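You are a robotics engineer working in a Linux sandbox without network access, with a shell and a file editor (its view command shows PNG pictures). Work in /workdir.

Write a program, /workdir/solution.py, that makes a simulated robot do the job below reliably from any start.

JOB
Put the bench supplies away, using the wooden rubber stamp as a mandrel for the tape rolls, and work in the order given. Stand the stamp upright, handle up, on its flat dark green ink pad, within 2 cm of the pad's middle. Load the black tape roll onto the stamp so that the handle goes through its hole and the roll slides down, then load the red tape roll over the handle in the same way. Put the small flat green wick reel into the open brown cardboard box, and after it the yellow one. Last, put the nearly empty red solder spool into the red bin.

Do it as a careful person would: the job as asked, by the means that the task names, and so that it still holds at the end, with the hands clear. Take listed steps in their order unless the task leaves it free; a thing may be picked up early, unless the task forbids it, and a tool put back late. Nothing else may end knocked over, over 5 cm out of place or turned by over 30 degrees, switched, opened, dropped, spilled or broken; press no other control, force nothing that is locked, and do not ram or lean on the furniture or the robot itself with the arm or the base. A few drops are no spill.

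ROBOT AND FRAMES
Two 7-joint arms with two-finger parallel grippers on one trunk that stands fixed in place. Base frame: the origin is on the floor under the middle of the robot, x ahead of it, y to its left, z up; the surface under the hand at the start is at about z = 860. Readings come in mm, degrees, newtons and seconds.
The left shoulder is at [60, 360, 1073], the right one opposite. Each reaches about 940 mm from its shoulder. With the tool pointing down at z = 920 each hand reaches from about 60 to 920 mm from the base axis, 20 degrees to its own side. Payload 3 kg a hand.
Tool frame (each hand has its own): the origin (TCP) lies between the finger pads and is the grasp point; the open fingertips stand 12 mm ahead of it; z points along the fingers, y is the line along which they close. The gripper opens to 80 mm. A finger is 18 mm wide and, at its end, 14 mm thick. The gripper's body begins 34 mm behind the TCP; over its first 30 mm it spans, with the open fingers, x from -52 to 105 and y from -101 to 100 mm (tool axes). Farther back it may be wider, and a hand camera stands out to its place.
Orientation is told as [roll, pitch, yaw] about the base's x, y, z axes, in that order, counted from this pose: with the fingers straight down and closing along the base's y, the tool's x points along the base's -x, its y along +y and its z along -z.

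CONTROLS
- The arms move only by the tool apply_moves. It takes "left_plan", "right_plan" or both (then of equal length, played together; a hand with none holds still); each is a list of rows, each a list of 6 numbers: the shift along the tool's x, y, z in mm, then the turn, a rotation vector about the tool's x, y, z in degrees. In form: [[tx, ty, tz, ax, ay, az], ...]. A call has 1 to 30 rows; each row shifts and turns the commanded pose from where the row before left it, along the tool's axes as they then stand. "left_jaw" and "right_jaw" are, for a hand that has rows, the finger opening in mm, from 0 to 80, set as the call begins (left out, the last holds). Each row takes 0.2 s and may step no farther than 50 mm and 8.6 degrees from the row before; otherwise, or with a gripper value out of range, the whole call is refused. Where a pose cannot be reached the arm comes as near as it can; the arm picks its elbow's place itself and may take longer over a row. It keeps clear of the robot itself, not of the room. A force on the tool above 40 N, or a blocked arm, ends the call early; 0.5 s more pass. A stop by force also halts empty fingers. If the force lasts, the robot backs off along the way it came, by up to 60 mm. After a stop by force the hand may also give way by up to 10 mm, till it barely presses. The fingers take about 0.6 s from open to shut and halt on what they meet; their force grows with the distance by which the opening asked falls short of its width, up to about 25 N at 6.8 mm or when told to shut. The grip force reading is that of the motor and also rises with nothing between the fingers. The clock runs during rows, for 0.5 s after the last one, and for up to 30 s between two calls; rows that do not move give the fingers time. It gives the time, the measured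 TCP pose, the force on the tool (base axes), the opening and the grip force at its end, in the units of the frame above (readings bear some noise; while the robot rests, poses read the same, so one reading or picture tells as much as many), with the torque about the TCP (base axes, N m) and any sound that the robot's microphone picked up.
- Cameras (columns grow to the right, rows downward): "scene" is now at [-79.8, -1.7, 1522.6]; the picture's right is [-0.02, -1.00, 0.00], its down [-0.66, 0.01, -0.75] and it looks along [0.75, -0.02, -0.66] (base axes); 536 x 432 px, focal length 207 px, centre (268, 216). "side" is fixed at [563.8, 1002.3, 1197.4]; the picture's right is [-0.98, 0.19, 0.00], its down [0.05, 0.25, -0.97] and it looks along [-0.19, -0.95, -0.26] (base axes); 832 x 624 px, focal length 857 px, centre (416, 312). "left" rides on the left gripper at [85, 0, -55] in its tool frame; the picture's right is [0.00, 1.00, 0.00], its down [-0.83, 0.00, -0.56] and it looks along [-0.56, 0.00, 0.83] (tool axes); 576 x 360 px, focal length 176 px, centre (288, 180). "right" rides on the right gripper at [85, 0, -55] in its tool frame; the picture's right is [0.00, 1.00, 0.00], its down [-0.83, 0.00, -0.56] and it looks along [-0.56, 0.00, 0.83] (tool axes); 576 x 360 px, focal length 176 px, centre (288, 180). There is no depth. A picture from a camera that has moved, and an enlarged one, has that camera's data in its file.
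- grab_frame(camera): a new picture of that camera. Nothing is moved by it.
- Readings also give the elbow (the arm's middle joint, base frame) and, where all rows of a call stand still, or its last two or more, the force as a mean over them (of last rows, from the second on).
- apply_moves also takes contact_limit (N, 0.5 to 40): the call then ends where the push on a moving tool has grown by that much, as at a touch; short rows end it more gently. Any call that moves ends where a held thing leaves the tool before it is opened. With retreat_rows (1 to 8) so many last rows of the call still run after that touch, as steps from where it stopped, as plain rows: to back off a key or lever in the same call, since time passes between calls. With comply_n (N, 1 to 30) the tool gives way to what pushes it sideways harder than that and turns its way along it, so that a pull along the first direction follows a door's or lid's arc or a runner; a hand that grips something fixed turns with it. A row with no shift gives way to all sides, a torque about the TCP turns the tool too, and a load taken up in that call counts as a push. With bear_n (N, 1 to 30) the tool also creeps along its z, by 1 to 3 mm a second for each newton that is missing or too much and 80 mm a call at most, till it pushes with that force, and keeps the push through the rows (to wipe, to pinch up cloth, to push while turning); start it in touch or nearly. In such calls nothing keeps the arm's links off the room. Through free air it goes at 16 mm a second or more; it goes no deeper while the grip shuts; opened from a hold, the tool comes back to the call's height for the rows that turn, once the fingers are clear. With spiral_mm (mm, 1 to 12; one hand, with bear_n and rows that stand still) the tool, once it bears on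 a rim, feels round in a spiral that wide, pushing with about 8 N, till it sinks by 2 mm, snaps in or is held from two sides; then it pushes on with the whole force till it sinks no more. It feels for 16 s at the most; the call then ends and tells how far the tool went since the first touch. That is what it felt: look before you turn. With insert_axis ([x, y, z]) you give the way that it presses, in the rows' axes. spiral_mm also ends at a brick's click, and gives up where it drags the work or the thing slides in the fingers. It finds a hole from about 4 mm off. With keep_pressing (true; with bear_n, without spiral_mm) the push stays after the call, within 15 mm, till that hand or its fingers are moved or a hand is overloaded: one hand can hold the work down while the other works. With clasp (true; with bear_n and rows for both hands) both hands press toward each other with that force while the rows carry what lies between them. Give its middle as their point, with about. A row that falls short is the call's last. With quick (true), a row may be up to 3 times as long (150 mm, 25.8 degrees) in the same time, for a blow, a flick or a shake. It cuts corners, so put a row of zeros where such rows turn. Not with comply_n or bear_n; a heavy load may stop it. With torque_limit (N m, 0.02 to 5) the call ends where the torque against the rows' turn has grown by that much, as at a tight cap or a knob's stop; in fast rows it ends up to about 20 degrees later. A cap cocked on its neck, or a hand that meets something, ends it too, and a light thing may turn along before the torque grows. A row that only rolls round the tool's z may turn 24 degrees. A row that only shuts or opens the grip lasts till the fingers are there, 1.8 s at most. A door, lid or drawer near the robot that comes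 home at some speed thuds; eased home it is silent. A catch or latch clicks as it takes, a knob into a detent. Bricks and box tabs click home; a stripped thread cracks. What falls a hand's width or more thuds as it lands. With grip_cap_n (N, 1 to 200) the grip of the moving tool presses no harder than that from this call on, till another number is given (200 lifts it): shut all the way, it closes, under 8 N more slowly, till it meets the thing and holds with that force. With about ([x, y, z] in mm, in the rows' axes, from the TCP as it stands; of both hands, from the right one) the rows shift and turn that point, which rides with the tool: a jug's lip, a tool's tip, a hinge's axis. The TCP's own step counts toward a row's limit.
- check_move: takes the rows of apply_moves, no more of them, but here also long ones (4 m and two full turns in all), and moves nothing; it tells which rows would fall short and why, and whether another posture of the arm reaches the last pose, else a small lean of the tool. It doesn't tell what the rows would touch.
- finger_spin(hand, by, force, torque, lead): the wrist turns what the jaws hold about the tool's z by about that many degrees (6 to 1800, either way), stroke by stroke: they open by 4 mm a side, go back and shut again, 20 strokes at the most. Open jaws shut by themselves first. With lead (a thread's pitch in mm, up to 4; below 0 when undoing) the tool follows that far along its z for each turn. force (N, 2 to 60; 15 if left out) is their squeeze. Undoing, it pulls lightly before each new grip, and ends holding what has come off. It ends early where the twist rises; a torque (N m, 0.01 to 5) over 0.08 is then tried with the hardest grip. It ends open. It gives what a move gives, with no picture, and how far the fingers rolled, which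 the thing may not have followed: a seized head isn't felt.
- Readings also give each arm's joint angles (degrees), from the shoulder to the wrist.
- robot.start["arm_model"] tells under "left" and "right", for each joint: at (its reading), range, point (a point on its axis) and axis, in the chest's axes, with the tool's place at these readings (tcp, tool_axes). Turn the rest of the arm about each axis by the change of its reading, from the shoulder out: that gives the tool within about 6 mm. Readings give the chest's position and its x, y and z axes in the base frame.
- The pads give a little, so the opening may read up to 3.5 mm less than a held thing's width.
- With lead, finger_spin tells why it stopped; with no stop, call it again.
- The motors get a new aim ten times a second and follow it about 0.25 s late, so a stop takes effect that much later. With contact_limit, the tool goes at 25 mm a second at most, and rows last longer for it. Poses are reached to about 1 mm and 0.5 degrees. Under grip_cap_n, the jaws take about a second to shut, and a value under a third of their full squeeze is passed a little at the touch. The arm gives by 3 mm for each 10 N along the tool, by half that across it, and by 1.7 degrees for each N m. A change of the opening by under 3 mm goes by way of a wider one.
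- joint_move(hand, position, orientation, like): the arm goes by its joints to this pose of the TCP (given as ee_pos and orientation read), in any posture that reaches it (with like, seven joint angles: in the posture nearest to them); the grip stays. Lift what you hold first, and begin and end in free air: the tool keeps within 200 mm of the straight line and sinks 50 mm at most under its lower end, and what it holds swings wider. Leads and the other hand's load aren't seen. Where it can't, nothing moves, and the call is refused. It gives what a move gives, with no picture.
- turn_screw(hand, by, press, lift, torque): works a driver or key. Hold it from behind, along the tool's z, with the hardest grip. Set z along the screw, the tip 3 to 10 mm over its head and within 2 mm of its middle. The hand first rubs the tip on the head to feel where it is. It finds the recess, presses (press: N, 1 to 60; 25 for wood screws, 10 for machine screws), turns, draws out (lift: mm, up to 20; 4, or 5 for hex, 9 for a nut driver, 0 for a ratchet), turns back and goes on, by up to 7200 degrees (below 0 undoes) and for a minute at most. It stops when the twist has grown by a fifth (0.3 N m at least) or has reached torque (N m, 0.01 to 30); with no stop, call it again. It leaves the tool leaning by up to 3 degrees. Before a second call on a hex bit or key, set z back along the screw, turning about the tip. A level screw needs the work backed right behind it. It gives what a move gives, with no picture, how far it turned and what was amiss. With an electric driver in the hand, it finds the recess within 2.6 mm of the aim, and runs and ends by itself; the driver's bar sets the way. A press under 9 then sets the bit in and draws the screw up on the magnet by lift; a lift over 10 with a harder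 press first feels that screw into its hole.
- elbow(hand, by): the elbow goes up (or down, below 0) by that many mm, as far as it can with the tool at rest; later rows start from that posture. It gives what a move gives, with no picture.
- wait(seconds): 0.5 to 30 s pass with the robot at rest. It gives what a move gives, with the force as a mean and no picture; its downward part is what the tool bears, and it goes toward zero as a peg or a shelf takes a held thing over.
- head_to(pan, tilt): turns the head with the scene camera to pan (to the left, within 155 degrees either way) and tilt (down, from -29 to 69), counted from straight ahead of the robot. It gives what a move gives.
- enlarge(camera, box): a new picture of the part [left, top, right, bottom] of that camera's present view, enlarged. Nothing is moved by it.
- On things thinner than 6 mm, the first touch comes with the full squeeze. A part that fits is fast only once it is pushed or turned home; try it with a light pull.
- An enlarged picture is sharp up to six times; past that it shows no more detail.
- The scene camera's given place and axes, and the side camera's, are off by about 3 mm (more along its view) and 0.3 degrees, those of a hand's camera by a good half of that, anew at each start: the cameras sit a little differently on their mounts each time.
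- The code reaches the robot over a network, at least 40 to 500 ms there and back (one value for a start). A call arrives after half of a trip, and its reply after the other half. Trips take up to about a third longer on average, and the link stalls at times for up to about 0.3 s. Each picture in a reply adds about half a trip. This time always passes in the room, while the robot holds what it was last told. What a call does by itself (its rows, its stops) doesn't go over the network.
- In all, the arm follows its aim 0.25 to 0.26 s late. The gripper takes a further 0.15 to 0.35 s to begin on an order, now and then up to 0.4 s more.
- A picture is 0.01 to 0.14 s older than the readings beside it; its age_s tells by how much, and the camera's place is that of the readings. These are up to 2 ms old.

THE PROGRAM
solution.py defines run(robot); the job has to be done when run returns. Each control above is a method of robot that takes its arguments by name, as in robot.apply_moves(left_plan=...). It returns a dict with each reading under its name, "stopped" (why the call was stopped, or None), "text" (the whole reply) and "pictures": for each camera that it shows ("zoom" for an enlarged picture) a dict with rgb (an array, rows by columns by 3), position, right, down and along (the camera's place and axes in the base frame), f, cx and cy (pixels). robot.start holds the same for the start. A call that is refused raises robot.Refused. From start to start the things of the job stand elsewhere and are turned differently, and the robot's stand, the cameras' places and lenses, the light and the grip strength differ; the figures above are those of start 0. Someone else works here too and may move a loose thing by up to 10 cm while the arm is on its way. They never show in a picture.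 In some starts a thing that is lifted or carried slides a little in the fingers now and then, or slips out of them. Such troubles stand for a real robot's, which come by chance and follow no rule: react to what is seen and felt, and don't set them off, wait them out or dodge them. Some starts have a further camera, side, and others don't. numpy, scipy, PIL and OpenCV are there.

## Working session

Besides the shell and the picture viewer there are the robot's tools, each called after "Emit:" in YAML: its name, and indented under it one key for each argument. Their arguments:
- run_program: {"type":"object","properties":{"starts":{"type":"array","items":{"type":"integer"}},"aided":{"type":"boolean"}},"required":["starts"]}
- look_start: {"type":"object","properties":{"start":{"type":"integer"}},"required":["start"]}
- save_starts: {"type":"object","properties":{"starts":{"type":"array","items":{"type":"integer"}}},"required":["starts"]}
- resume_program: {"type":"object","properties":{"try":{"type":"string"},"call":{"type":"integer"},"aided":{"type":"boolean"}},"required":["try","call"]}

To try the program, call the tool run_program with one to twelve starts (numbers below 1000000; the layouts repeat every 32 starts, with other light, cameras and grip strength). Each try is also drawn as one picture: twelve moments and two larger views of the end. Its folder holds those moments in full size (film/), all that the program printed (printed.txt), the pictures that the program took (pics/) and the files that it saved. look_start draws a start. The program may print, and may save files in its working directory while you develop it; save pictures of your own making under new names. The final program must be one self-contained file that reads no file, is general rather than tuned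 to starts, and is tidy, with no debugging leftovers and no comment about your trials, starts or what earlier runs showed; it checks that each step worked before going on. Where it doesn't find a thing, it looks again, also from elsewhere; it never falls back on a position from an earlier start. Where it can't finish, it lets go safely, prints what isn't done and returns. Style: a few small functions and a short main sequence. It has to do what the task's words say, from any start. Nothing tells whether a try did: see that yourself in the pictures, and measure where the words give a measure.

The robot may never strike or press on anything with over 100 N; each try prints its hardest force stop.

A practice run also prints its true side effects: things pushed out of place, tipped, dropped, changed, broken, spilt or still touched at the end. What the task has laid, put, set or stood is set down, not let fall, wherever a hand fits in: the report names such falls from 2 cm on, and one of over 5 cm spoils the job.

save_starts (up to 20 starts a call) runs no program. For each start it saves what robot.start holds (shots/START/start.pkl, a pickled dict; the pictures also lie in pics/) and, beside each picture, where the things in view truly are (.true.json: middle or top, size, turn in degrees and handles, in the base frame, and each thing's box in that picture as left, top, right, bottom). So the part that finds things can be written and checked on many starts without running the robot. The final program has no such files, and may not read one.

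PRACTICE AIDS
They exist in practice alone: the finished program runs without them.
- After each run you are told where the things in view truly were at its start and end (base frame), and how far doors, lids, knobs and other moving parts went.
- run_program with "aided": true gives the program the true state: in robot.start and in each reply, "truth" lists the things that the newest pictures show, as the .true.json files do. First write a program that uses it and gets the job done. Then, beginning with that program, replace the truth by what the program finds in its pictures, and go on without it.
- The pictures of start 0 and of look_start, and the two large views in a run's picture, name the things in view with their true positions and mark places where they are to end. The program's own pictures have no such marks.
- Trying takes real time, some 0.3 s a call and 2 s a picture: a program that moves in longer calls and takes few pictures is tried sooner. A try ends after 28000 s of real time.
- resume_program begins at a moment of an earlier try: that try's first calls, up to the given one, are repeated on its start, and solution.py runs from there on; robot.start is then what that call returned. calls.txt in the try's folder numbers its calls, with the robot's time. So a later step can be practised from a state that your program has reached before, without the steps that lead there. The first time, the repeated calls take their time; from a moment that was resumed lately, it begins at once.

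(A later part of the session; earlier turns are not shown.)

```bash
cd /workdir; mkdir -p dev; cat > dev/common.py <<'E'
import pickle, json, glob, os, numpy as np
def load(s):
    return pickle.load(open(f'/workdir/shots/{s}/start.pkl','rb'))
def truth(s):
    out={}
    for f in glob.glob(f'/workdir/shots/{s}/pics/*.true.json'):
        for t in json.load(open(f))['things']:
            out[(t['name'],tuple(t['centre']))]=t
    return list(out.values())
E
cd dev; python3 -c "
from common import *
for s in range(22):
    st=load(s)
    print('---',s,list(st['pictures']),st['left_ee_pos'],st['left_orientation'],st['right_ee_pos'],st['right_orientation'],st['head pan, tilt'],st['chest position'], [round(p['f']) for p in st['pictures'].values()],[p['rgb'].shape[:2] for p in st['pictures'].values()])
    for t in sorted(truth(s),key=lambda t:t['name']):
        if 'size' in t and t['name'] not in('solar panel',): print('   ',t['name'],t['centre'],t['size'],t['yaw'],t['tilt'],t['foot_top_z'])
"
```

```text
--- 0 ['scene', 'right', 'left', 'side'] [538.6, 224.5, 1115.0] [0.0, 0.0, 0.0] [476.3, -191.9, 1171.9] [0.0, 0.0, 0.0] [-1.2, 41.2] [0.0, -0.1, 1073.1] [207, 176, 176, 857] [(432, 536), (360, 576), (360, 576), (624, 832)]
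    desoldering wick reel [613.0, -29.0, 864.0] [46.0, 45.0, 9.0] -27.0 0 [860.0, 869.0]
    desoldering wick reel [538.0, 70.0, 864.0] [46.0, 45.0, 9.0] -177.0 0 [860.0, 869.0]
    ink pad [664.0, 125.0, 865.0] [64.0, 46.0, 11.0] -131.0 0 [860.0, 870.0]
    insulating tape [463.0, 448.0, 869.0] [62.0, 62.0, 19.0] -30.0 0 [860.0, 879.0]
    insulating tape [663.0, 340.0, 869.0] [62.0, 62.0, 19.0] 86.0 0 [860.0, 879.0]
    nearly empty solder spool [522.0, -288.0, 881.0] [62.0, 59.0, 42.0] 32.0 0 [860.0, 902.0]
    reject bin [636.0, -392.0, 877.0] [110.0, 80.0, 35.0] 173.0 0 [860.0, 895.0]
    rubber stamp [493.0, 160.0, 890.0] [40.0, 26.0, 60.0] 42.0 0 [860.0, 920.0]
    shipping box [490.0, -91.0, 880.0] [120.0, 85.0, 40.0] 67.0 0 [860.0, 900.0]
    soldering pallet [872.0, 243.0, 914.0] [115.0, 85.0, 11.0] -90.0 0 [909.0, 920.0]
--- 1 ['scene', 'right', 'left', 'side'] [536.6, 131.8, 1133.5] [0.0, 0.0, 0.0] [489.8, -200.7, 1175.2] [0.0, 0.0, 0.0] [-13.8, 44.0] [0.1, -0.0, 1072.9] [266, 176, 176, 768] [(432, 536), (360, 576), (360, 576), (624, 832)]
    desoldering wick reel [598.0, -35.0, 864.0] [46.0, 45.0, 9.0] -4.0 0 [860.0, 869.0]
    desoldering wick reel [497.0, -82.0, 864.0] [46.0, 45.0, 9.0] 31.0 0 [860.0, 869.0]
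    ink pad [676.0, 78.0, 865.0] [64.0, 46.0, 11.0] -119.0 0 [860.0, 870.0]
    insulating tape [581.0, 230.0, 869.0] [62.0, 62.0, 19.0] 132.0 0 [860.0, 879.0]
    insulating tape [695.0, 265.0, 869.0] [62.0, 62.0, 19.0] -86.0 0 [860.0, 879.0]
    nearly empty solder spool [476.0, -257.0, 881.0] [62.0, 59.0, 42.0] -149.0 0 [860.0, 902.0]
    reject bin [561.0, -464.0, 877.0] [110.0, 80.0, 35.0] -160.0 0 [860.0, 895.0]
    rubber stamp [698.0, -29.0, 890.0] [40.0, 26.0, 60.0] -63.0 0 [860.0, 920.0]
    shipping box [657.0, -161.0, 880.0] [120.0, 85.0, 40.0] -145.0 0 [860.0, 900.0]
    soldering pallet [872.0, 143.0, 914.0] [115.0, 85.0, 11.0] -90.0 0 [909.0, 920.0]
--- 2 ['scene', 'right', 'left', 'side'] [573.4, 192.1, 1112.2] [0.0, 0.0, 0.0] [484.4, -194.5, 1216.9] [0.0, 0.0, 0.0] [-5.9, 37.7] [0.0, -0.1, 1072.9] [202, 176, 176, 660] [(432, 536), (360, 576), (360, 576), (624, 832)]
    desoldering wick reel [644.0, -37.0, 864.0] [46.0, 45.0, 9.0] 5.0 0 [860.0, 869.0]
    desoldering wick reel [498.0, -96.0, 864.0] [46.0, 45.0, 9.0] 74.0 0 [860.0, 869.0]
    ink pad [632.0, 59.0, 865.0] [64.0, 46.0, 11.0] 13.0 0 [860.0, 870.0]
    insulating tape [620.0, 162.0, 869.0] [62.0, 62.0, 19.0] -9.0 0 [860.0, 879.0]
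    insulating tape [498.0, 411.0, 869.0] [62.0, 62.0, 19.0] 48.0 0 [860.0, 879.0]
    nearly empty solder spool [478.0, -202.0, 881.0] [62.0, 59.0, 42.0] 76.0 0 [860.0, 902.0]
    reject bin [525.0, -506.0, 877.0] [110.0, 80.0, 35.0] 157.0 0 [860.0, 895.0]
    rubber stamp [505.0, 164.0, 890.0] [40.0, 26.0, 60.0] 43.0 0 [860.0, 920.0]
    shipping box [455.0, -309.0, 880.0] [120.0, 85.0, 40.0] -9.0 0 [860.0, 900.0]
    soldering pallet [822.0, 193.0, 914.0] [115.0, 85.0, 11.0] -90.0 0 [909.0, 920.0]
--- 3 ['scene', 'right', 'left', 'side'] [550.8, 232.8, 1134.8] [0.0, 0.0, 0.0] [497.1, -201.1, 1215.1] [0.0, 0.0, 0.0] [-7.1, 33.2] [0.0, 0.1, 1072.9] [223, 176, 176, 823] [(432, 536), (360, 576), (360, 576), (624, 832)]
    desoldering wick reel [663.0, 72.0, 864.0] [46.0, 45.0, 9.0] -41.0 0 [860.0, 869.0]
    desoldering wick reel [613.0, -39.0, 864.0] [46.0, 45.0, 9.0] 124.0 0 [860.0, 869.0]
    ink pad [656.0, 188.0, 865.0] [64.0, 46.0, 11.0] -113.0 0 [860.0, 870.0]
    insulating tape [608.0, 398.0, 869.0] [62.0, 62.0, 19.0] -115.0 0 [860.0, 879.0]
    insulating tape [479.0, 241.0, 869.0] [62.0, 62.0, 19.0] -22.0 0 [860.0, 879.0]
    nearly empty solder spool [534.0, -335.0, 881.0] [62.0, 59.0, 42.0] 115.0 0 [860.0, 902.0]
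    reject bin [559.0, -462.0, 877.0] [110.0, 80.0, 35.0] 9.0 0 [860.0, 895.0]
    rubber stamp [689.0, -34.0, 890.0] [40.0, 26.0, 60.0] -21.0 0 [860.0, 920.0]
    shipping box [650.0, -250.0, 880.0] [120.0, 85.0, 40.0] -2.0 0 [860.0, 900.0]
    soldering pallet [872.0, 243.0, 914.0] [115.0, 85.0, 11.0] -90.0 0 [909.0, 920.0]
--- 4 ['scene', 'right', 'left', 'side'] [563.7, 220.7, 1210.5] [0.0, 0.0, 0.0] [493.8, -148.1, 1120.0] [0.0, 0.0, 0.0] [2.2, 39.1] [-0.1, 0.0, 1072.9] [231, 176, 176, 725] [(432, 536), (360, 576), (360, 576), (624, 832)]
    desoldering wick reel [613.0, 108.0, 864.0] [46.0, 45.0, 9.0] -32.0 0 [860.0, 869.0]
    desoldering wick reel [606.0, -3.0, 864.0] [46.0, 45.0, 9.0] 164.0 0 [860.0, 869.0]
    ink pad [692.0, -16.0, 865.0] [64.0, 46.0, 11.0] 69.0 0 [860.0, 870.0]
    insulating tape [605.0, 299.0, 869.0] [62.0, 62.0, 19.0] 86.0 0 [860.0, 879.0]
    insulating tape [588.0, 408.0, 869.0] [62.0, 62.0, 19.0] -46.0 0 [860.0, 879.0]
    nearly empty solder spool [541.0, -321.0, 881.0] [62.0, 59.0, 42.0] 70.0 0 [860.0, 902.0]
    reject bin [711.0, -317.0, 877.0] [110.0, 80.0, 35.0] 105.0 0 [860.0, 895.0]
    rubber stamp [541.0, 24.0, 890.0] [40.0, 26.0, 60.0] 147.0 0 [860.0, 920.0]
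    shipping box [726.0, -148.0, 880.0] [120.0, 85.0, 40.0] -2.0 0 [860.0, 900.0]
--- 5 ['scene', 'right', 'left', 'side'] [621.6, 279.4, 1217.2] [0.0, 0.0, 0.0] [562.3, -240.8, 1216.1] [0.0, 0.0, 0.0] [1.7, 46.3] [0.2, -0.2, 1073.0] [204, 176, 176, 779] [(432, 536), (360, 576), (360, 576), (624, 832)]
    desoldering wick reel [721.0, -5.0, 864.0] [46.0, 45.0, 9.0] -179.0 0 [860.0, 869.0]
    desoldering wick reel [605.0, -3.0, 864.0] [46.0, 45.0, 9.0] -34.0 0 [860.0, 869.0]
    ink pad [666.0, 85.0, 865.0] [64.0, 46.0, 11.0] -14.0 0 [860.0, 870.0]
    insulating tape [723.0, 275.0, 869.0] [62.0, 62.0, 19.0] -12.0 0 [860.0, 879.0]
    insulating tape [608.0, 362.0, 869.0] [62.0, 62.0, 19.0] -83.0 0 [860.0, 879.0]
    nearly empty solder spool [509.0, -321.0, 881.0] [62.0, 59.0, 42.0] 16.0 0 [860.0, 902.0]
    reject bin [664.0, -482.0, 877.0] [110.0, 80.0, 35.0] -163.0 0 [860.0, 895.0]
    rubber stamp [580.0, 276.0, 890.0] [40.0, 26.0, 60.0] 149.0 0 [860.0, 920.0]
    shipping box [591.0, -170.0, 880.0] [120.0, 85.0, 40.0] 115.0 0 [860.0, 900.0]
    soldering pallet [922.0, 193.0, 914.0] [115.0, 85.0, 11.0] -90.0 0 [909.0, 920.0]
--- 6 ['scene', 'right', 'left', 'side'] [628.5, 266.4, 1163.5] [0.0, 0.0, 0.0] [588.2, -244.1, 1113.8] [0.0, 0.0, 0.0] [-11.8, 33.0] [-0.0, 0.0, 1073.0] [210, 176, 176, 857] [(432, 536), (360, 576), (360, 576), (624, 832)]
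    desoldering wick reel [657.0, -6.0, 864.0] [46.0, 45.0, 9.0] -110.0 0 [860.0, 869.0]
    desoldering wick reel [551.0, 18.0, 864.0] [46.0, 45.0, 9.0] 58.0 0 [860.0, 869.0]
    ink pad [666.0, 103.0, 865.0] [64.0, 46.0, 11.0] 92.0 0 [860.0, 870.0]
    insulating tape [511.0, 308.0, 869.0] [62.0, 62.0, 19.0] -161.0 0 [860.0, 879.0]
    insulating tape [692.0, 324.0, 869.0] [62.0, 62.0, 19.0] -106.0 0 [860.0, 879.0]
    nearly empty solder spool [580.0, -147.0, 881.0] [62.0, 59.0, 42.0] 157.0 0 [860.0, 902.0]
    reject bin [569.0, -413.0, 877.0] [110.0, 80.0, 35.0] 116.0 0 [860.0, 895.0]
    rubber stamp [724.0, -57.0, 890.0] [40.0, 26.0, 60.0] -138.0 0 [860.0, 920.0]
    shipping box [719.0, -260.0, 880.0] [120.0, 85.0, 40.0] -177.0 0 [860.0, 900.0]
    soldering pallet [922.0, 193.0, 914.0] [115.0, 85.0, 11.0] -90.0 0 [909.0, 920.0]
--- 7 ['scene', 'right', 'left', 'side'] [609.0, 216.1, 1214.4] [0.0, 0.0, 0.0] [556.6, -322.5, 1171.8] [0.0, 0.0, 0.0] [-4.0, 42.1] [0.1, 0.2, 1073.3] [252, 176, 176, 743] [(432, 536), (360, 576), (360, 576), (624, 832)]
    desoldering wick reel [663.0, -23.0, 864.0] [46.0, 45.0, 9.0] 105.0 0 [860.0, 869.0]
    desoldering wick reel [463.0, -279.0, 864.0] [46.0, 45.0, 9.0] 156.0 0 [860.0, 869.0]
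    ink pad [545.0, 234.0, 865.0] [64.0, 46.0, 11.0] -3.0 0 [860.0, 870.0]
    insulating tape [684.0, 216.0, 869.0] [62.0, 62.0, 19.0] -80.0 0 [860.0, 879.0]
    insulating tape [580.0, 377.0, 869.0] [62.0, 62.0, 19.0] -66.0 0 [860.0, 879.0]
    nearly empty solder spool [458.0, -158.0, 881.0] [62.0, 59.0, 42.0] -106.0 0 [860.0, 902.0]
    reject bin [568.0, -469.0, 877.0] [110.0, 80.0, 35.0] 63.0 0 [860.0, 895.0]
    rubber stamp [572.0, -25.0, 890.0] [40.0, 26.0, 60.0] -174.0 0 [860.0, 920.0]
    shipping box [645.0, -201.0, 880.0] [120.0, 85.0, 40.0] -20.0 0 [860.0, 900.0]
    soldering pallet [872.0, 193.0, 914.0] [115.0, 85.0, 11.0] -90.0 0 [909.0, 920.0]
--- 8 ['scene', 'right', 'left', 'side'] [428.7, 284.5, 1206.5] [0.0, 0.0, 0.0] [611.3, -110.5, 1120.0] [0.0, 0.0, 0.0] [2.4, 36.9] [-0.0, 0.1, 1073.2] [247, 176, 176, 857] [(432, 536), (360, 576), (360, 576), (624, 832)]
    desoldering wick reel [666.0, -17.0, 864.0] [46.0, 45.0, 9.0] 137.0 0 [860.0, 869.0]
    desoldering wick reel [622.0, 200.0, 864.0] [46.0, 45.0, 9.0] 117.0 0 [860.0, 869.0]
    ink pad [513.0, 175.0, 865.0] [64.0, 46.0, 11.0] 21.0 0 [860.0, 870.0]
    insulating tape [655.0, 421.0, 869.0] [62.0, 62.0, 19.0] -26.0 0 [860.0, 879.0]
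    insulating tape [525.0, 468.0, 869.0] [62.0, 62.0, 19.0] 23.0 0 [860.0, 879.0]
    nearly empty solder spool [565.0, 48.0, 881.0] [62.0, 59.0, 42.0] -35.0 0 [860.0, 902.0]
    reject bin [620.0, -380.0, 877.0] [110.0, 80.0, 35.0] 34.0 0 [860.0, 895.0]
    rubber stamp [713.0, 86.0, 890.0] [40.0, 26.0, 60.0] 14.0 0 [860.0, 920.0]
    shipping box [735.0, -141.0, 880.0] [120.0, 85.0, 40.0] 18.0 0 [860.0, 900.0]
--- 9 ['scene', 'right', 'left', 'side'] [584.5, 316.9, 1130.0] [-0.1, 0.0, -0.1] [571.4, -220.8, 1163.5] [0.0, 0.0, 0.0] [-10.0, 35.2] [-0.0, -0.0, 1072.9] [262, 176, 176, 832] [(432, 536), (360, 576), (360, 576), (624, 832)]
    desoldering wick reel [461.0, 46.0, 864.0] [46.0, 45.0, 9.0] 76.0 0 [860.0, 869.0]
    desoldering wick reel [607.0, 21.0, 864.0] [46.0, 45.0, 9.0] -171.0 0 [860.0, 869.0]
    ink pad [554.0, 262.0, 865.0] [64.0, 46.0, 11.0] -20.0 0 [860.0, 870.0]
    insulating tape [698.0, 245.0, 869.0] [62.0, 62.0, 19.0] 35.0 0 [860.0, 879.0]
    insulating tape [697.0, 106.0, 869.0] [62.0, 62.0, 19.0] -113.0 0 [860.0, 879.0]
    nearly empty solder spool [492.0, -319.0, 881.0] [62.0, 59.0, 42.0] 7.0 0 [860.0, 902.0]
    reject bin [603.0, -427.0, 877.0] [110.0, 80.0, 35.0] 161.0 0 [860.0, 895.0]
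    rubber stamp [545.0, 81.0, 890.0] [40.0, 26.0, 60.0] -131.0 0 [860.0, 920.0]
    shipping box [675.0, -91.0, 880.0] [120.0, 85.0, 40.0] -116.0 0 [860.0, 900.0]
    soldering pallet [872.0, 193.0, 914.0] [115.0, 85.0, 11.0] -90.0 0 [909.0, 920.0]
--- 10 ['scene', 'right', 'left', 'side'] [464.4, 236.6, 1163.0] [0.0, 0.0, 0.0] [504.1, -213.3, 1131.8] [0.0, 0.0, 0.0] [-6.6, 36.0] [0.0, 0.1, 1073.0] [212, 176, 176, 857] [(432, 536), (360, 576), (360, 576), (624, 832)]
    desoldering wick reel [702.0, 142.0, 864.0] [46.0, 45.0, 9.0] 30.0 0 [860.0, 869.0]
    desoldering wick reel [601.0, 46.0, 864.0] [46.0, 45.0, 9.0] 16.0 0 [860.0, 869.0]
    ink pad [560.0, 146.0, 865.0] [64.0, 46.0, 11.0] 129.0 0 [860.0, 870.0]
    insulating tape [660.0, 407.0, 869.0] [62.0, 62.0, 19.0] 139.0 0 [860.0, 879.0]
    insulating tape [633.0, 241.0, 869.0] [62.0, 62.0, 19.0] -10.0 0 [860.0, 879.0]
    nearly empty solder spool [668.0, -187.0, 881.0] [62.0, 59.0, 42.0] -96.0 0 [860.0, 902.0]
    reject bin [653.0, -429.0, 877.0] [110.0, 80.0, 35.0] -107.0 0 [860.0, 895.0]
    rubber stamp [694.0, 69.0, 890.0] [40.0, 26.0, 60.0] -44.0 0 [860.0, 920.0]
    shipping box [678.0, -95.0, 880.0] [120.0, 85.0, 40.0] 179.0 0 [860.0, 900.0]
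--- 11 ['scene', 'right', 'left', 'side'] [569.1, 151.2, 1148.2] [0.0, 0.0, 0.0] [631.1, -286.2, 1184.1] [0.0, 0.0, 0.0] [-4.1, 46.9] [-0.0, -0.1, 1073.1] [254, 176, 176, 829] [(432, 536), (360, 576), (360, 576), (624, 832)]
    desoldering wick reel [694.0, 15.0, 864.0] [46.0, 45.0, 9.0] 21.0 0 [860.0, 869.0]
    desoldering wick reel [557.0, -51.0, 864.0] [46.0, 45.0, 9.0] -96.0 0 [860.0, 869.0]
    ink pad [661.0, 121.0, 865.0] [64.0, 46.0, 11.0] 154.0 0 [860.0, 870.0]
    insulating tape [640.0, 260.0, 869.0] [62.0, 62.0, 19.0] -110.0 0 [860.0, 879.0]
    insulating tape [477.0, 147.0, 869.0] [62.0, 62.0, 19.0] 91.0 0 [860.0, 879.0]
    nearly empty solder spool [603.0, -366.0, 881.0] [62.0, 59.0, 42.0] 96.0 0 [860.0, 902.0]
    reject bin [530.0, -469.0, 877.0] [110.0, 80.0, 35.0] 89.0 0 [860.0, 895.0]
    rubber stamp [476.0, 27.0, 890.0] [40.0, 26.0, 60.0] 119.0 0 [860.0, 920.0]
    shipping box [644.0, -225.0, 880.0] [120.0, 85.0, 40.0] -50.0 0 [860.0, 900.0]
    soldering pallet [872.0, 193.0, 914.0] [115.0, 85.0, 11.0] -90.0 0 [909.0, 920.0]
--- 12 ['scene', 'right', 'left', 'side'] [504.1, 151.0, 1166.3] [0.0, 0.0, 0.0] [509.0, -257.1, 1168.6] [0.0, 0.0, 0.0] [0.7, 47.7] [-0.1, -0.1, 1072.9] [233, 176, 176, 805] [(432, 536), (360, 576), (360, 576), (624, 832)]
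    desoldering wick reel [503.0, 48.0, 864.0] [46.0, 45.0, 9.0] -55.0 0 [860.0, 869.0]
    desoldering wick reel [411.0, 42.0, 864.0] [46.0, 45.0, 9.0] -121.0 0 [860.0, 869.0]
    ink pad [635.0, 75.0, 865.0] [64.0, 46.0, 11.0] 21.0 0 [860.0, 870.0]
    insulating tape [434.0, 297.0, 869.0] [62.0, 62.0, 19.0] 63.0 0 [860.0, 879.0]
    insulating tape [433.0, 175.0, 869.0] [62.0, 62.0, 19.0] -74.0 0 [860.0, 879.0]
    nearly empty solder spool [473.0, -158.0, 881.0] [62.0, 59.0, 42.0] -65.0 0 [860.0, 902.0]
    reject bin [490.0, -405.0, 877.0] [110.0, 80.0, 35.0] -173.0 0 [860.0, 895.0]
    rubber stamp [403.0, -125.0, 890.0] [40.0, 26.0, 60.0] 90.0 0 [860.0, 920.0]
    shipping box [634.0, -184.0, 880.0] [120.0, 85.0, 40.0] -154.0 0 [860.0, 900.0]
    soldering pallet [822.0, 193.0, 914.0] [115.0, 85.0, 11.0] -90.0 0 [909.0, 920.0]
--- 13 ['scene', 'right', 'left', 'side'] [552.2, 125.3, 1112.3] [0.0, 0.0, 0.0] [523.6, -220.0, 1115.1] [0.0, 0.0, 0.0] [-3.3, 53.5] [-0.1, -0.1, 1072.9] [243, 176, 176, 825] [(432, 536), (360, 576), (360, 576), (624, 832)]
    desoldering wick reel [558.0, -78.0, 864.0] [46.0, 45.0, 9.0] 43.0 0 [860.0, 869.0]
    desoldering wick reel [467.0, 13.0, 864.0] [46.0, 45.0, 9.0] -75.0 0 [860.0, 869.0]
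    ink pad [695.0, 72.0, 865.0] [64.0, 46.0, 11.0] -112.0 0 [860.0, 870.0]
    insulating tape [605.0, 161.0, 869.0] [62.0, 62.0, 19.0] 161.0 0 [860.0, 879.0]
    insulating tape [694.0, -20.0, 869.0] [62.0, 62.0, 19.0] 175.0 0 [860.0, 879.0]
    nearly empty solder spool [596.0, -357.0, 881.0] [62.0, 59.0, 42.0] -80.0 0 [860.0, 902.0]
    reject bin [549.0, -466.0, 877.0] [110.0, 80.0, 35.0] -95.0 0 [860.0, 895.0]
    rubber stamp [479.0, 210.0, 890.0] [40.0, 26.0, 60.0] -91.0 0 [860.0, 920.0]
    shipping box [515.0, -223.0, 880.0] [120.0, 85.0, 40.0] -22.0 0 [860.0, 900.0]
    soldering pallet [872.0, 143.0, 914.0] [115.0, 85.0, 11.0] -90.0 0 [909.0, 920.0]
--- 14 ['scene', 'right', 'left', 'side'] [559.4, 146.9, 1194.1] [0.0, 0.0, 0.0] [443.4, -281.9, 1211.7] [0.0, 0.0, 0.0] [-4.2, 51.3] [0.0, -0.2, 1073.1] [277, 176, 176, 708] [(432, 536), (360, 576), (360, 576), (624, 832)]
    desoldering wick reel [494.0, -129.0, 864.0] [46.0, 45.0, 9.0] 47.0 0 [860.0, 869.0]
    desoldering wick reel [529.0, -245.0, 864.0] [46.0, 45.0, 9.0] -166.0 0 [860.0, 869.0]
    ink pad [570.0, 58.0, 865.0] [64.0, 46.0, 11.0] 148.0 0 [860.0, 870.0]
    insulating tape [609.0, 219.0, 869.0] [62.0, 62.0, 19.0] 69.0 0 [860.0, 879.0]
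    insulating tape [501.0, 409.0, 869.0] [62.0, 62.0, 19.0] -108.0 0 [860.0, 879.0]
    nearly empty solder spool [450.0, -341.0, 881.0] [62.0, 59.0, 42.0] 171.0 0 [860.0, 902.0]
    reject bin [430.0, -479.0, 877.0] [110.0, 80.0, 35.0] -161.0 0 [860.0, 895.0]
    rubber stamp [644.0, 26.0, 890.0] [40.0, 26.0, 60.0] -64.0 0 [860.0, 920.0]
    shipping box [590.0, -379.0, 880.0] [120.0, 85.0, 40.0] 50.0 0 [860.0, 900.0]
    soldering pallet [822.0, 193.0, 914.0] [115.0, 85.0, 11.0] -90.0 0 [909.0, 920.0]
--- 15 ['scene', 'right', 'left', 'side'] [583.9, 231.0, 1136.2] [0.0, 0.0, 0.0] [474.2, -225.1, 1169.2] [0.0, 0.0, 0.0] [1.5, 33.8] [0.0, 0.0, 1073.0] [230, 176, 176, 794] [(432, 536), (360, 576), (360, 576), (624, 832)]
    desoldering wick reel [625.0, 84.0, 864.0] [46.0, 45.0, 9.0] 78.0 0 [860.0, 869.0]
    desoldering wick reel [576.0, -101.0, 864.0] [46.0, 45.0, 9.0] -32.0 0 [860.0, 869.0]
    ink pad [667.0, 315.0, 865.0] [64.0, 46.0, 11.0] -115.0 0 [860.0, 870.0]
    insulating tape [640.0, 412.0, 869.0] [62.0, 62.0, 19.0] 164.0 0 [860.0, 879.0]
    insulating tape [566.0, 219.0, 869.0] [62.0, 62.0, 19.0] 125.0 0 [860.0, 879.0]
    nearly empty solder spool [707.0, -337.0, 881.0] [62.0, 59.0, 42.0] -86.0 0 [860.0, 902.0]
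    reject bin [633.0, -553.0, 877.0] [110.0, 80.0, 35.0] -119.0 0 [860.0, 895.0]
    rubber stamp [696.0, -58.0, 890.0] [40.0, 26.0, 60.0] 138.0 0 [860.0, 920.0]
    shipping box [584.0, -198.0, 880.0] [120.0, 85.0, 40.0] -174.0 0 [860.0, 900.0]
    soldering pallet [922.0, 193.0, 914.0] [115.0, 85.0, 11.0] -90.0 0 [909.0, 920.0]
--- 16 ['scene', 'right', 'left', 'side'] [588.0, 188.2, 1175.7] [0.0, 0.0, 0.0] [566.0, -308.7, 1173.9] [0.0, 0.0, 0.0] [-11.2, 37.4] [-0.0, 0.0, 1073.0] [232, 176, 176, 676] [(432, 536), (360, 576), (360, 576), (624, 832)]
    desoldering wick reel [585.0, 22.0, 864.0] [46.0, 45.0, 9.0] 158.0 0 [860.0, 869.0]
    desoldering wick reel [623.0, 148.0, 864.0] [46.0, 45.0, 9.0] -103.0 0 [860.0, 869.0]
    ink pad [595.0, 299.0, 865.0] [64.0, 46.0, 11.0] 77.0 0 [860.0, 870.0]
    insulating tape [747.0, 306.0, 869.0] [62.0, 62.0, 19.0] 174.0 0 [860.0, 879.0]
    insulating tape [709.0, 45.0, 869.0] [62.0, 62.0, 19.0] -138.0 0 [860.0, 879.0]
    nearly empty solder spool [549.0, -261.0, 881.0] [62.0, 59.0, 42.0] 17.0 0 [860.0, 902.0]
    reject bin [624.0, -579.0, 877.0] [110.0, 80.0, 35.0] -22.0 0 [860.0, 895.0]
    rubber stamp [504.0, -177.0, 890.0] [40.0, 26.0, 60.0] -128.0 0 [860.0, 920.0]
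    shipping box [750.0, -248.0, 880.0] [120.0, 85.0, 40.0] -82.0 0 [860.0, 900.0]
--- 17 ['scene', 'right', 'left', 'side'] [476.3, 195.7, 1204.8] [0.0, 0.0, 0.0] [572.8, -198.7, 1142.7] [0.0, 0.0, 0.0] [-0.3, 39.9] [0.0, 0.0, 1073.1] [248, 176, 176, 836] [(432, 536), (360, 576), (360, 576), (624, 832)]
    desoldering wick reel [742.0, -136.0, 864.0] [46.0, 45.0, 9.0] -6.0 0 [860.0, 869.0]
    desoldering wick reel [573.0, -155.0, 864.0] [46.0, 45.0, 9.0] 5.0 0 [860.0, 869.0]
    ink pad [642.0, 200.0, 865.0] [64.0, 46.0, 11.0] 173.0 0 [860.0, 870.0]
    insulating tape [703.0, 420.0, 869.0] [62.0, 62.0, 19.0] -107.0 0 [860.0, 879.0]
    insulating tape [547.0, -7.0, 869.0] [62.0, 62.0, 19.0] 79.0 0 [860.0, 879.0]
    nearly empty solder spool [646.0, -25.0, 881.0] [62.0, 59.0, 42.0] 26.0 0 [860.0, 902.0]
    reject bin [690.0, -472.0, 877.0] [110.0, 80.0, 35.0] 139.0 0 [860.0, 895.0]
    rubber stamp [507.0, 235.0, 890.0] [40.0, 26.0, 60.0] -84.0 0 [860.0, 920.0]
    shipping box [750.0, -303.0, 880.0] [120.0, 85.0, 40.0] 104.0 0 [860.0, 900.0]
--- 18 ['scene', 'right', 'left', 'side'] [519.5, 292.4, 1212.0] [0.0, 0.0, 0.0] [647.2, -109.5, 1127.9] [0.0, 0.0, 0.0] [2.2, 47.0] [0.1, -0.1, 1073.0] [200, 176, 176, 777] [(432, 536), (360, 576), (360, 576), (624, 832)]
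    desoldering wick reel [693.0, -45.0, 864.0] [46.0, 45.0, 9.0] -157.0 0 [860.0, 869.0]
    desoldering wick reel [472.0, -12.0, 864.0] [46.0, 45.0, 9.0] -141.0 0 [860.0, 869.0]
    ink pad [686.0, 211.0, 865.0] [64.0, 46.0, 11.0] -2.0 0 [860.0, 870.0]
    insulating tape [644.0, 313.0, 869.0] [62.0, 62.0, 19.0] 109.0 0 [860.0, 879.0]
    insulating tape [494.0, 77.0, 869.0] [62.0, 62.0, 19.0] 144.0 0 [860.0, 879.0]
    nearly empty solder spool [546.0, -121.0, 881.0] [62.0, 59.0, 42.0] -94.0 0 [860.0, 902.0]
    reject bin [593.0, -321.0, 877.0] [110.0, 80.0, 35.0] -142.0 0 [860.0, 895.0]
    rubber stamp [511.0, 336.0, 890.0] [40.0, 26.0, 60.0] 125.0 0 [860.0, 920.0]
    shipping box [626.0, 102.0, 880.0] [120.0, 85.0, 40.0] 92.0 0 [860.0, 900.0]
--- 19 ['scene', 'right', 'left', 'side'] [560.8, 238.1, 1124.6] [0.0, 0.0, 0.0] [506.1, -252.6, 1181.6] [0.0, 0.0, 0.0] [-5.5, 46.8] [-0.1, 0.0, 1072.9] [239, 176, 176, 769] [(432, 536), (360, 576), (360, 576), (624, 832)]
    desoldering wick reel [660.0, -110.0, 864.0] [46.0, 45.0, 9.0] -109.0 0 [860.0, 869.0]
    desoldering wick reel [459.0, 148.0, 864.0] [46.0, 45.0, 9.0] -137.0 0 [860.0, 869.0]
    ink pad [689.0, 168.0, 865.0] [64.0, 46.0, 11.0] 62.0 0 [860.0, 870.0]
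    insulating tape [472.0, 299.0, 869.0] [62.0, 62.0, 19.0] 54.0 0 [860.0, 879.0]
    insulating tape [632.0, 340.0, 869.0] [62.0, 62.0, 19.0] 12.0 0 [860.0, 879.0]
    nearly empty solder spool [584.0, -272.0, 881.0] [62.0, 59.0, 42.0] -90.0 0 [860.0, 902.0]
    reject bin [630.0, -435.0, 877.0] [110.0, 80.0, 35.0] 109.0 0 [860.0, 895.0]
    rubber stamp [629.0, 43.0, 890.0] [40.0, 26.0, 60.0] -128.0 0 [860.0, 920.0]
    shipping box [545.0, -178.0, 880.0] [120.0, 85.0, 40.0] -5.0 0 [860.0, 900.0]
    soldering pallet [872.0, 193.0, 914.0] [115.0, 85.0, 11.0] -90.0 0 [909.0, 920.0]
--- 20 ['scene', 'right', 'left', 'side'] [597.2, 166.3, 1201.0] [0.0, 0.0, 0.0] [560.4, -394.6, 1139.1] [0.0, 0.0, 0.0] [-8.9, 42.3] [-0.1, 0.3, 1073.0] [261, 176, 176, 783] [(432, 536), (360, 576), (360, 576), (624, 832)]
    desoldering wick reel [567.0, -232.0, 864.0] [46.0, 45.0, 9.0] -164.0 0 [860.0, 869.0]
    desoldering wick reel [463.0, 87.0, 864.0] [46.0, 45.0, 9.0] -59.0 0 [860.0, 869.0]
    ink pad [698.0, -69.0, 865.0] [64.0, 46.0, 11.0] -122.0 0 [860.0, 870.0]
    insulating tape [683.0, 288.0, 869.0] [62.0, 62.0, 19.0] 178.0 0 [860.0, 879.0]
    insulating tape [598.0, 396.0, 869.0] [62.0, 62.0, 19.0] -177.0 0 [860.0, 879.0]
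    nearly empty solder spool [480.0, -391.0, 881.0] [62.0, 59.0, 42.0] -60.0 0 [860.0, 902.0]
    reject bin [545.0, -548.0, 877.0] [110.0, 80.0, 35.0] -39.0 0 [860.0, 895.0]
    rubber stamp [475.0, -101.0, 890.0] [40.0, 26.0, 60.0] -96.0 0 [860.0, 920.0]
    shipping box [684.0, -196.0, 880.0] [120.0, 85.0, 40.0] 27.0 0 [860.0, 900.0]
--- 21 ['scene', 'right', 'left', 'side'] [602.1, 174.4, 1136.9] [0.0, 0.0, 0.0] [603.5, -346.8, 1130.0] [0.0, 0.0, 0.0] [-1.6, 44.5] [-0.2, -0.0, 1072.9] [225, 176, 176, 857] [(432, 536), (360, 576), (360, 576), (624, 832)]
    desoldering wick reel [565.0, -269.0, 864.0] [46.0, 45.0, 9.0] -81.0 0 [860.0, 869.0]
    desoldering wick reel [458.0, 58.0, 864.0] [46.0, 45.0, 9.0] 13.0 0 [860.0, 869.0]
    ink pad [655.0, 25.0, 865.0] [64.0, 46.0, 11.0] -61.0 0 [860.0, 870.0]
    insulating tape [648.0, 359.0, 869.0] [62.0, 62.0, 19.0] -151.0 0 [860.0, 879.0]
    insulating tape [488.0, 270.0, 869.0] [62.0, 62.0, 19.0] -97.0 0 [860.0, 879.0]
    nearly empty solder spool [471.0, -344.0, 881.0] [62.0, 59.0, 42.0] 86.0 0 [860.0, 902.0]
    reject bin [611.0, -529.0, 877.0] [110.0, 80.0, 35.0] 47.0 0 [860.0, 895.0]
    rubber stamp [535.0, -44.0, 890.0] [40.0, 26.0, 60.0] 60.0 0 [860.0, 920.0]
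    shipping box [687.0, -233.0, 880.0] [120.0, 85.0, 40.0] -95.0 0 [860.0, 900.0]
    soldering pallet [872.0, 143.0, 914.0] [115.0, 85.0, 11.0] -90.0 0 [909.0, 920.0]
```

```bash
cd /workdir/dev; cat > mont.py <<'E'
import sys, cv2, numpy as np
from common import *
def grid(ims,cols):
    h=max(i.shape[0] for i in ims); w=max(i.shape[1] for i in ims)
    rows=-(-len(ims)//cols)
    out=np.zeros((rows*h,cols*w,3),np.uint8)
    for k,i in enumerate(ims):
        out[k//cols*h:k//cols*h+i.shape[0],k%cols*w:k%cols*w+i.shape[1]]=i
    return out
def save(name,im): cv2.imwrite('/workdir/dev/'+name,im[...,::-1])
E
python3 -c "
from mont import *
ims=[]
for s in range(0,6):
    p=load(s)['pictures']
    ims+= [p['right']['rgb'],p['left']['rgb']]
save('m1.png',grid(ims,3))
ims=[]
for s in range(0,6):
    p=load(s)['pictures']
    ims+= [p['scene']['rgb']]
save('m2.png',grid(ims,3))
im=load(0)['pictures']['side']['rgb']
save('m3.png',cv2.resize(im[260:600,80:460],None,fx=3.5,fy=3.5,interpolation=cv2.INTER_CUBIC))
"
```

```text
(no output)
```

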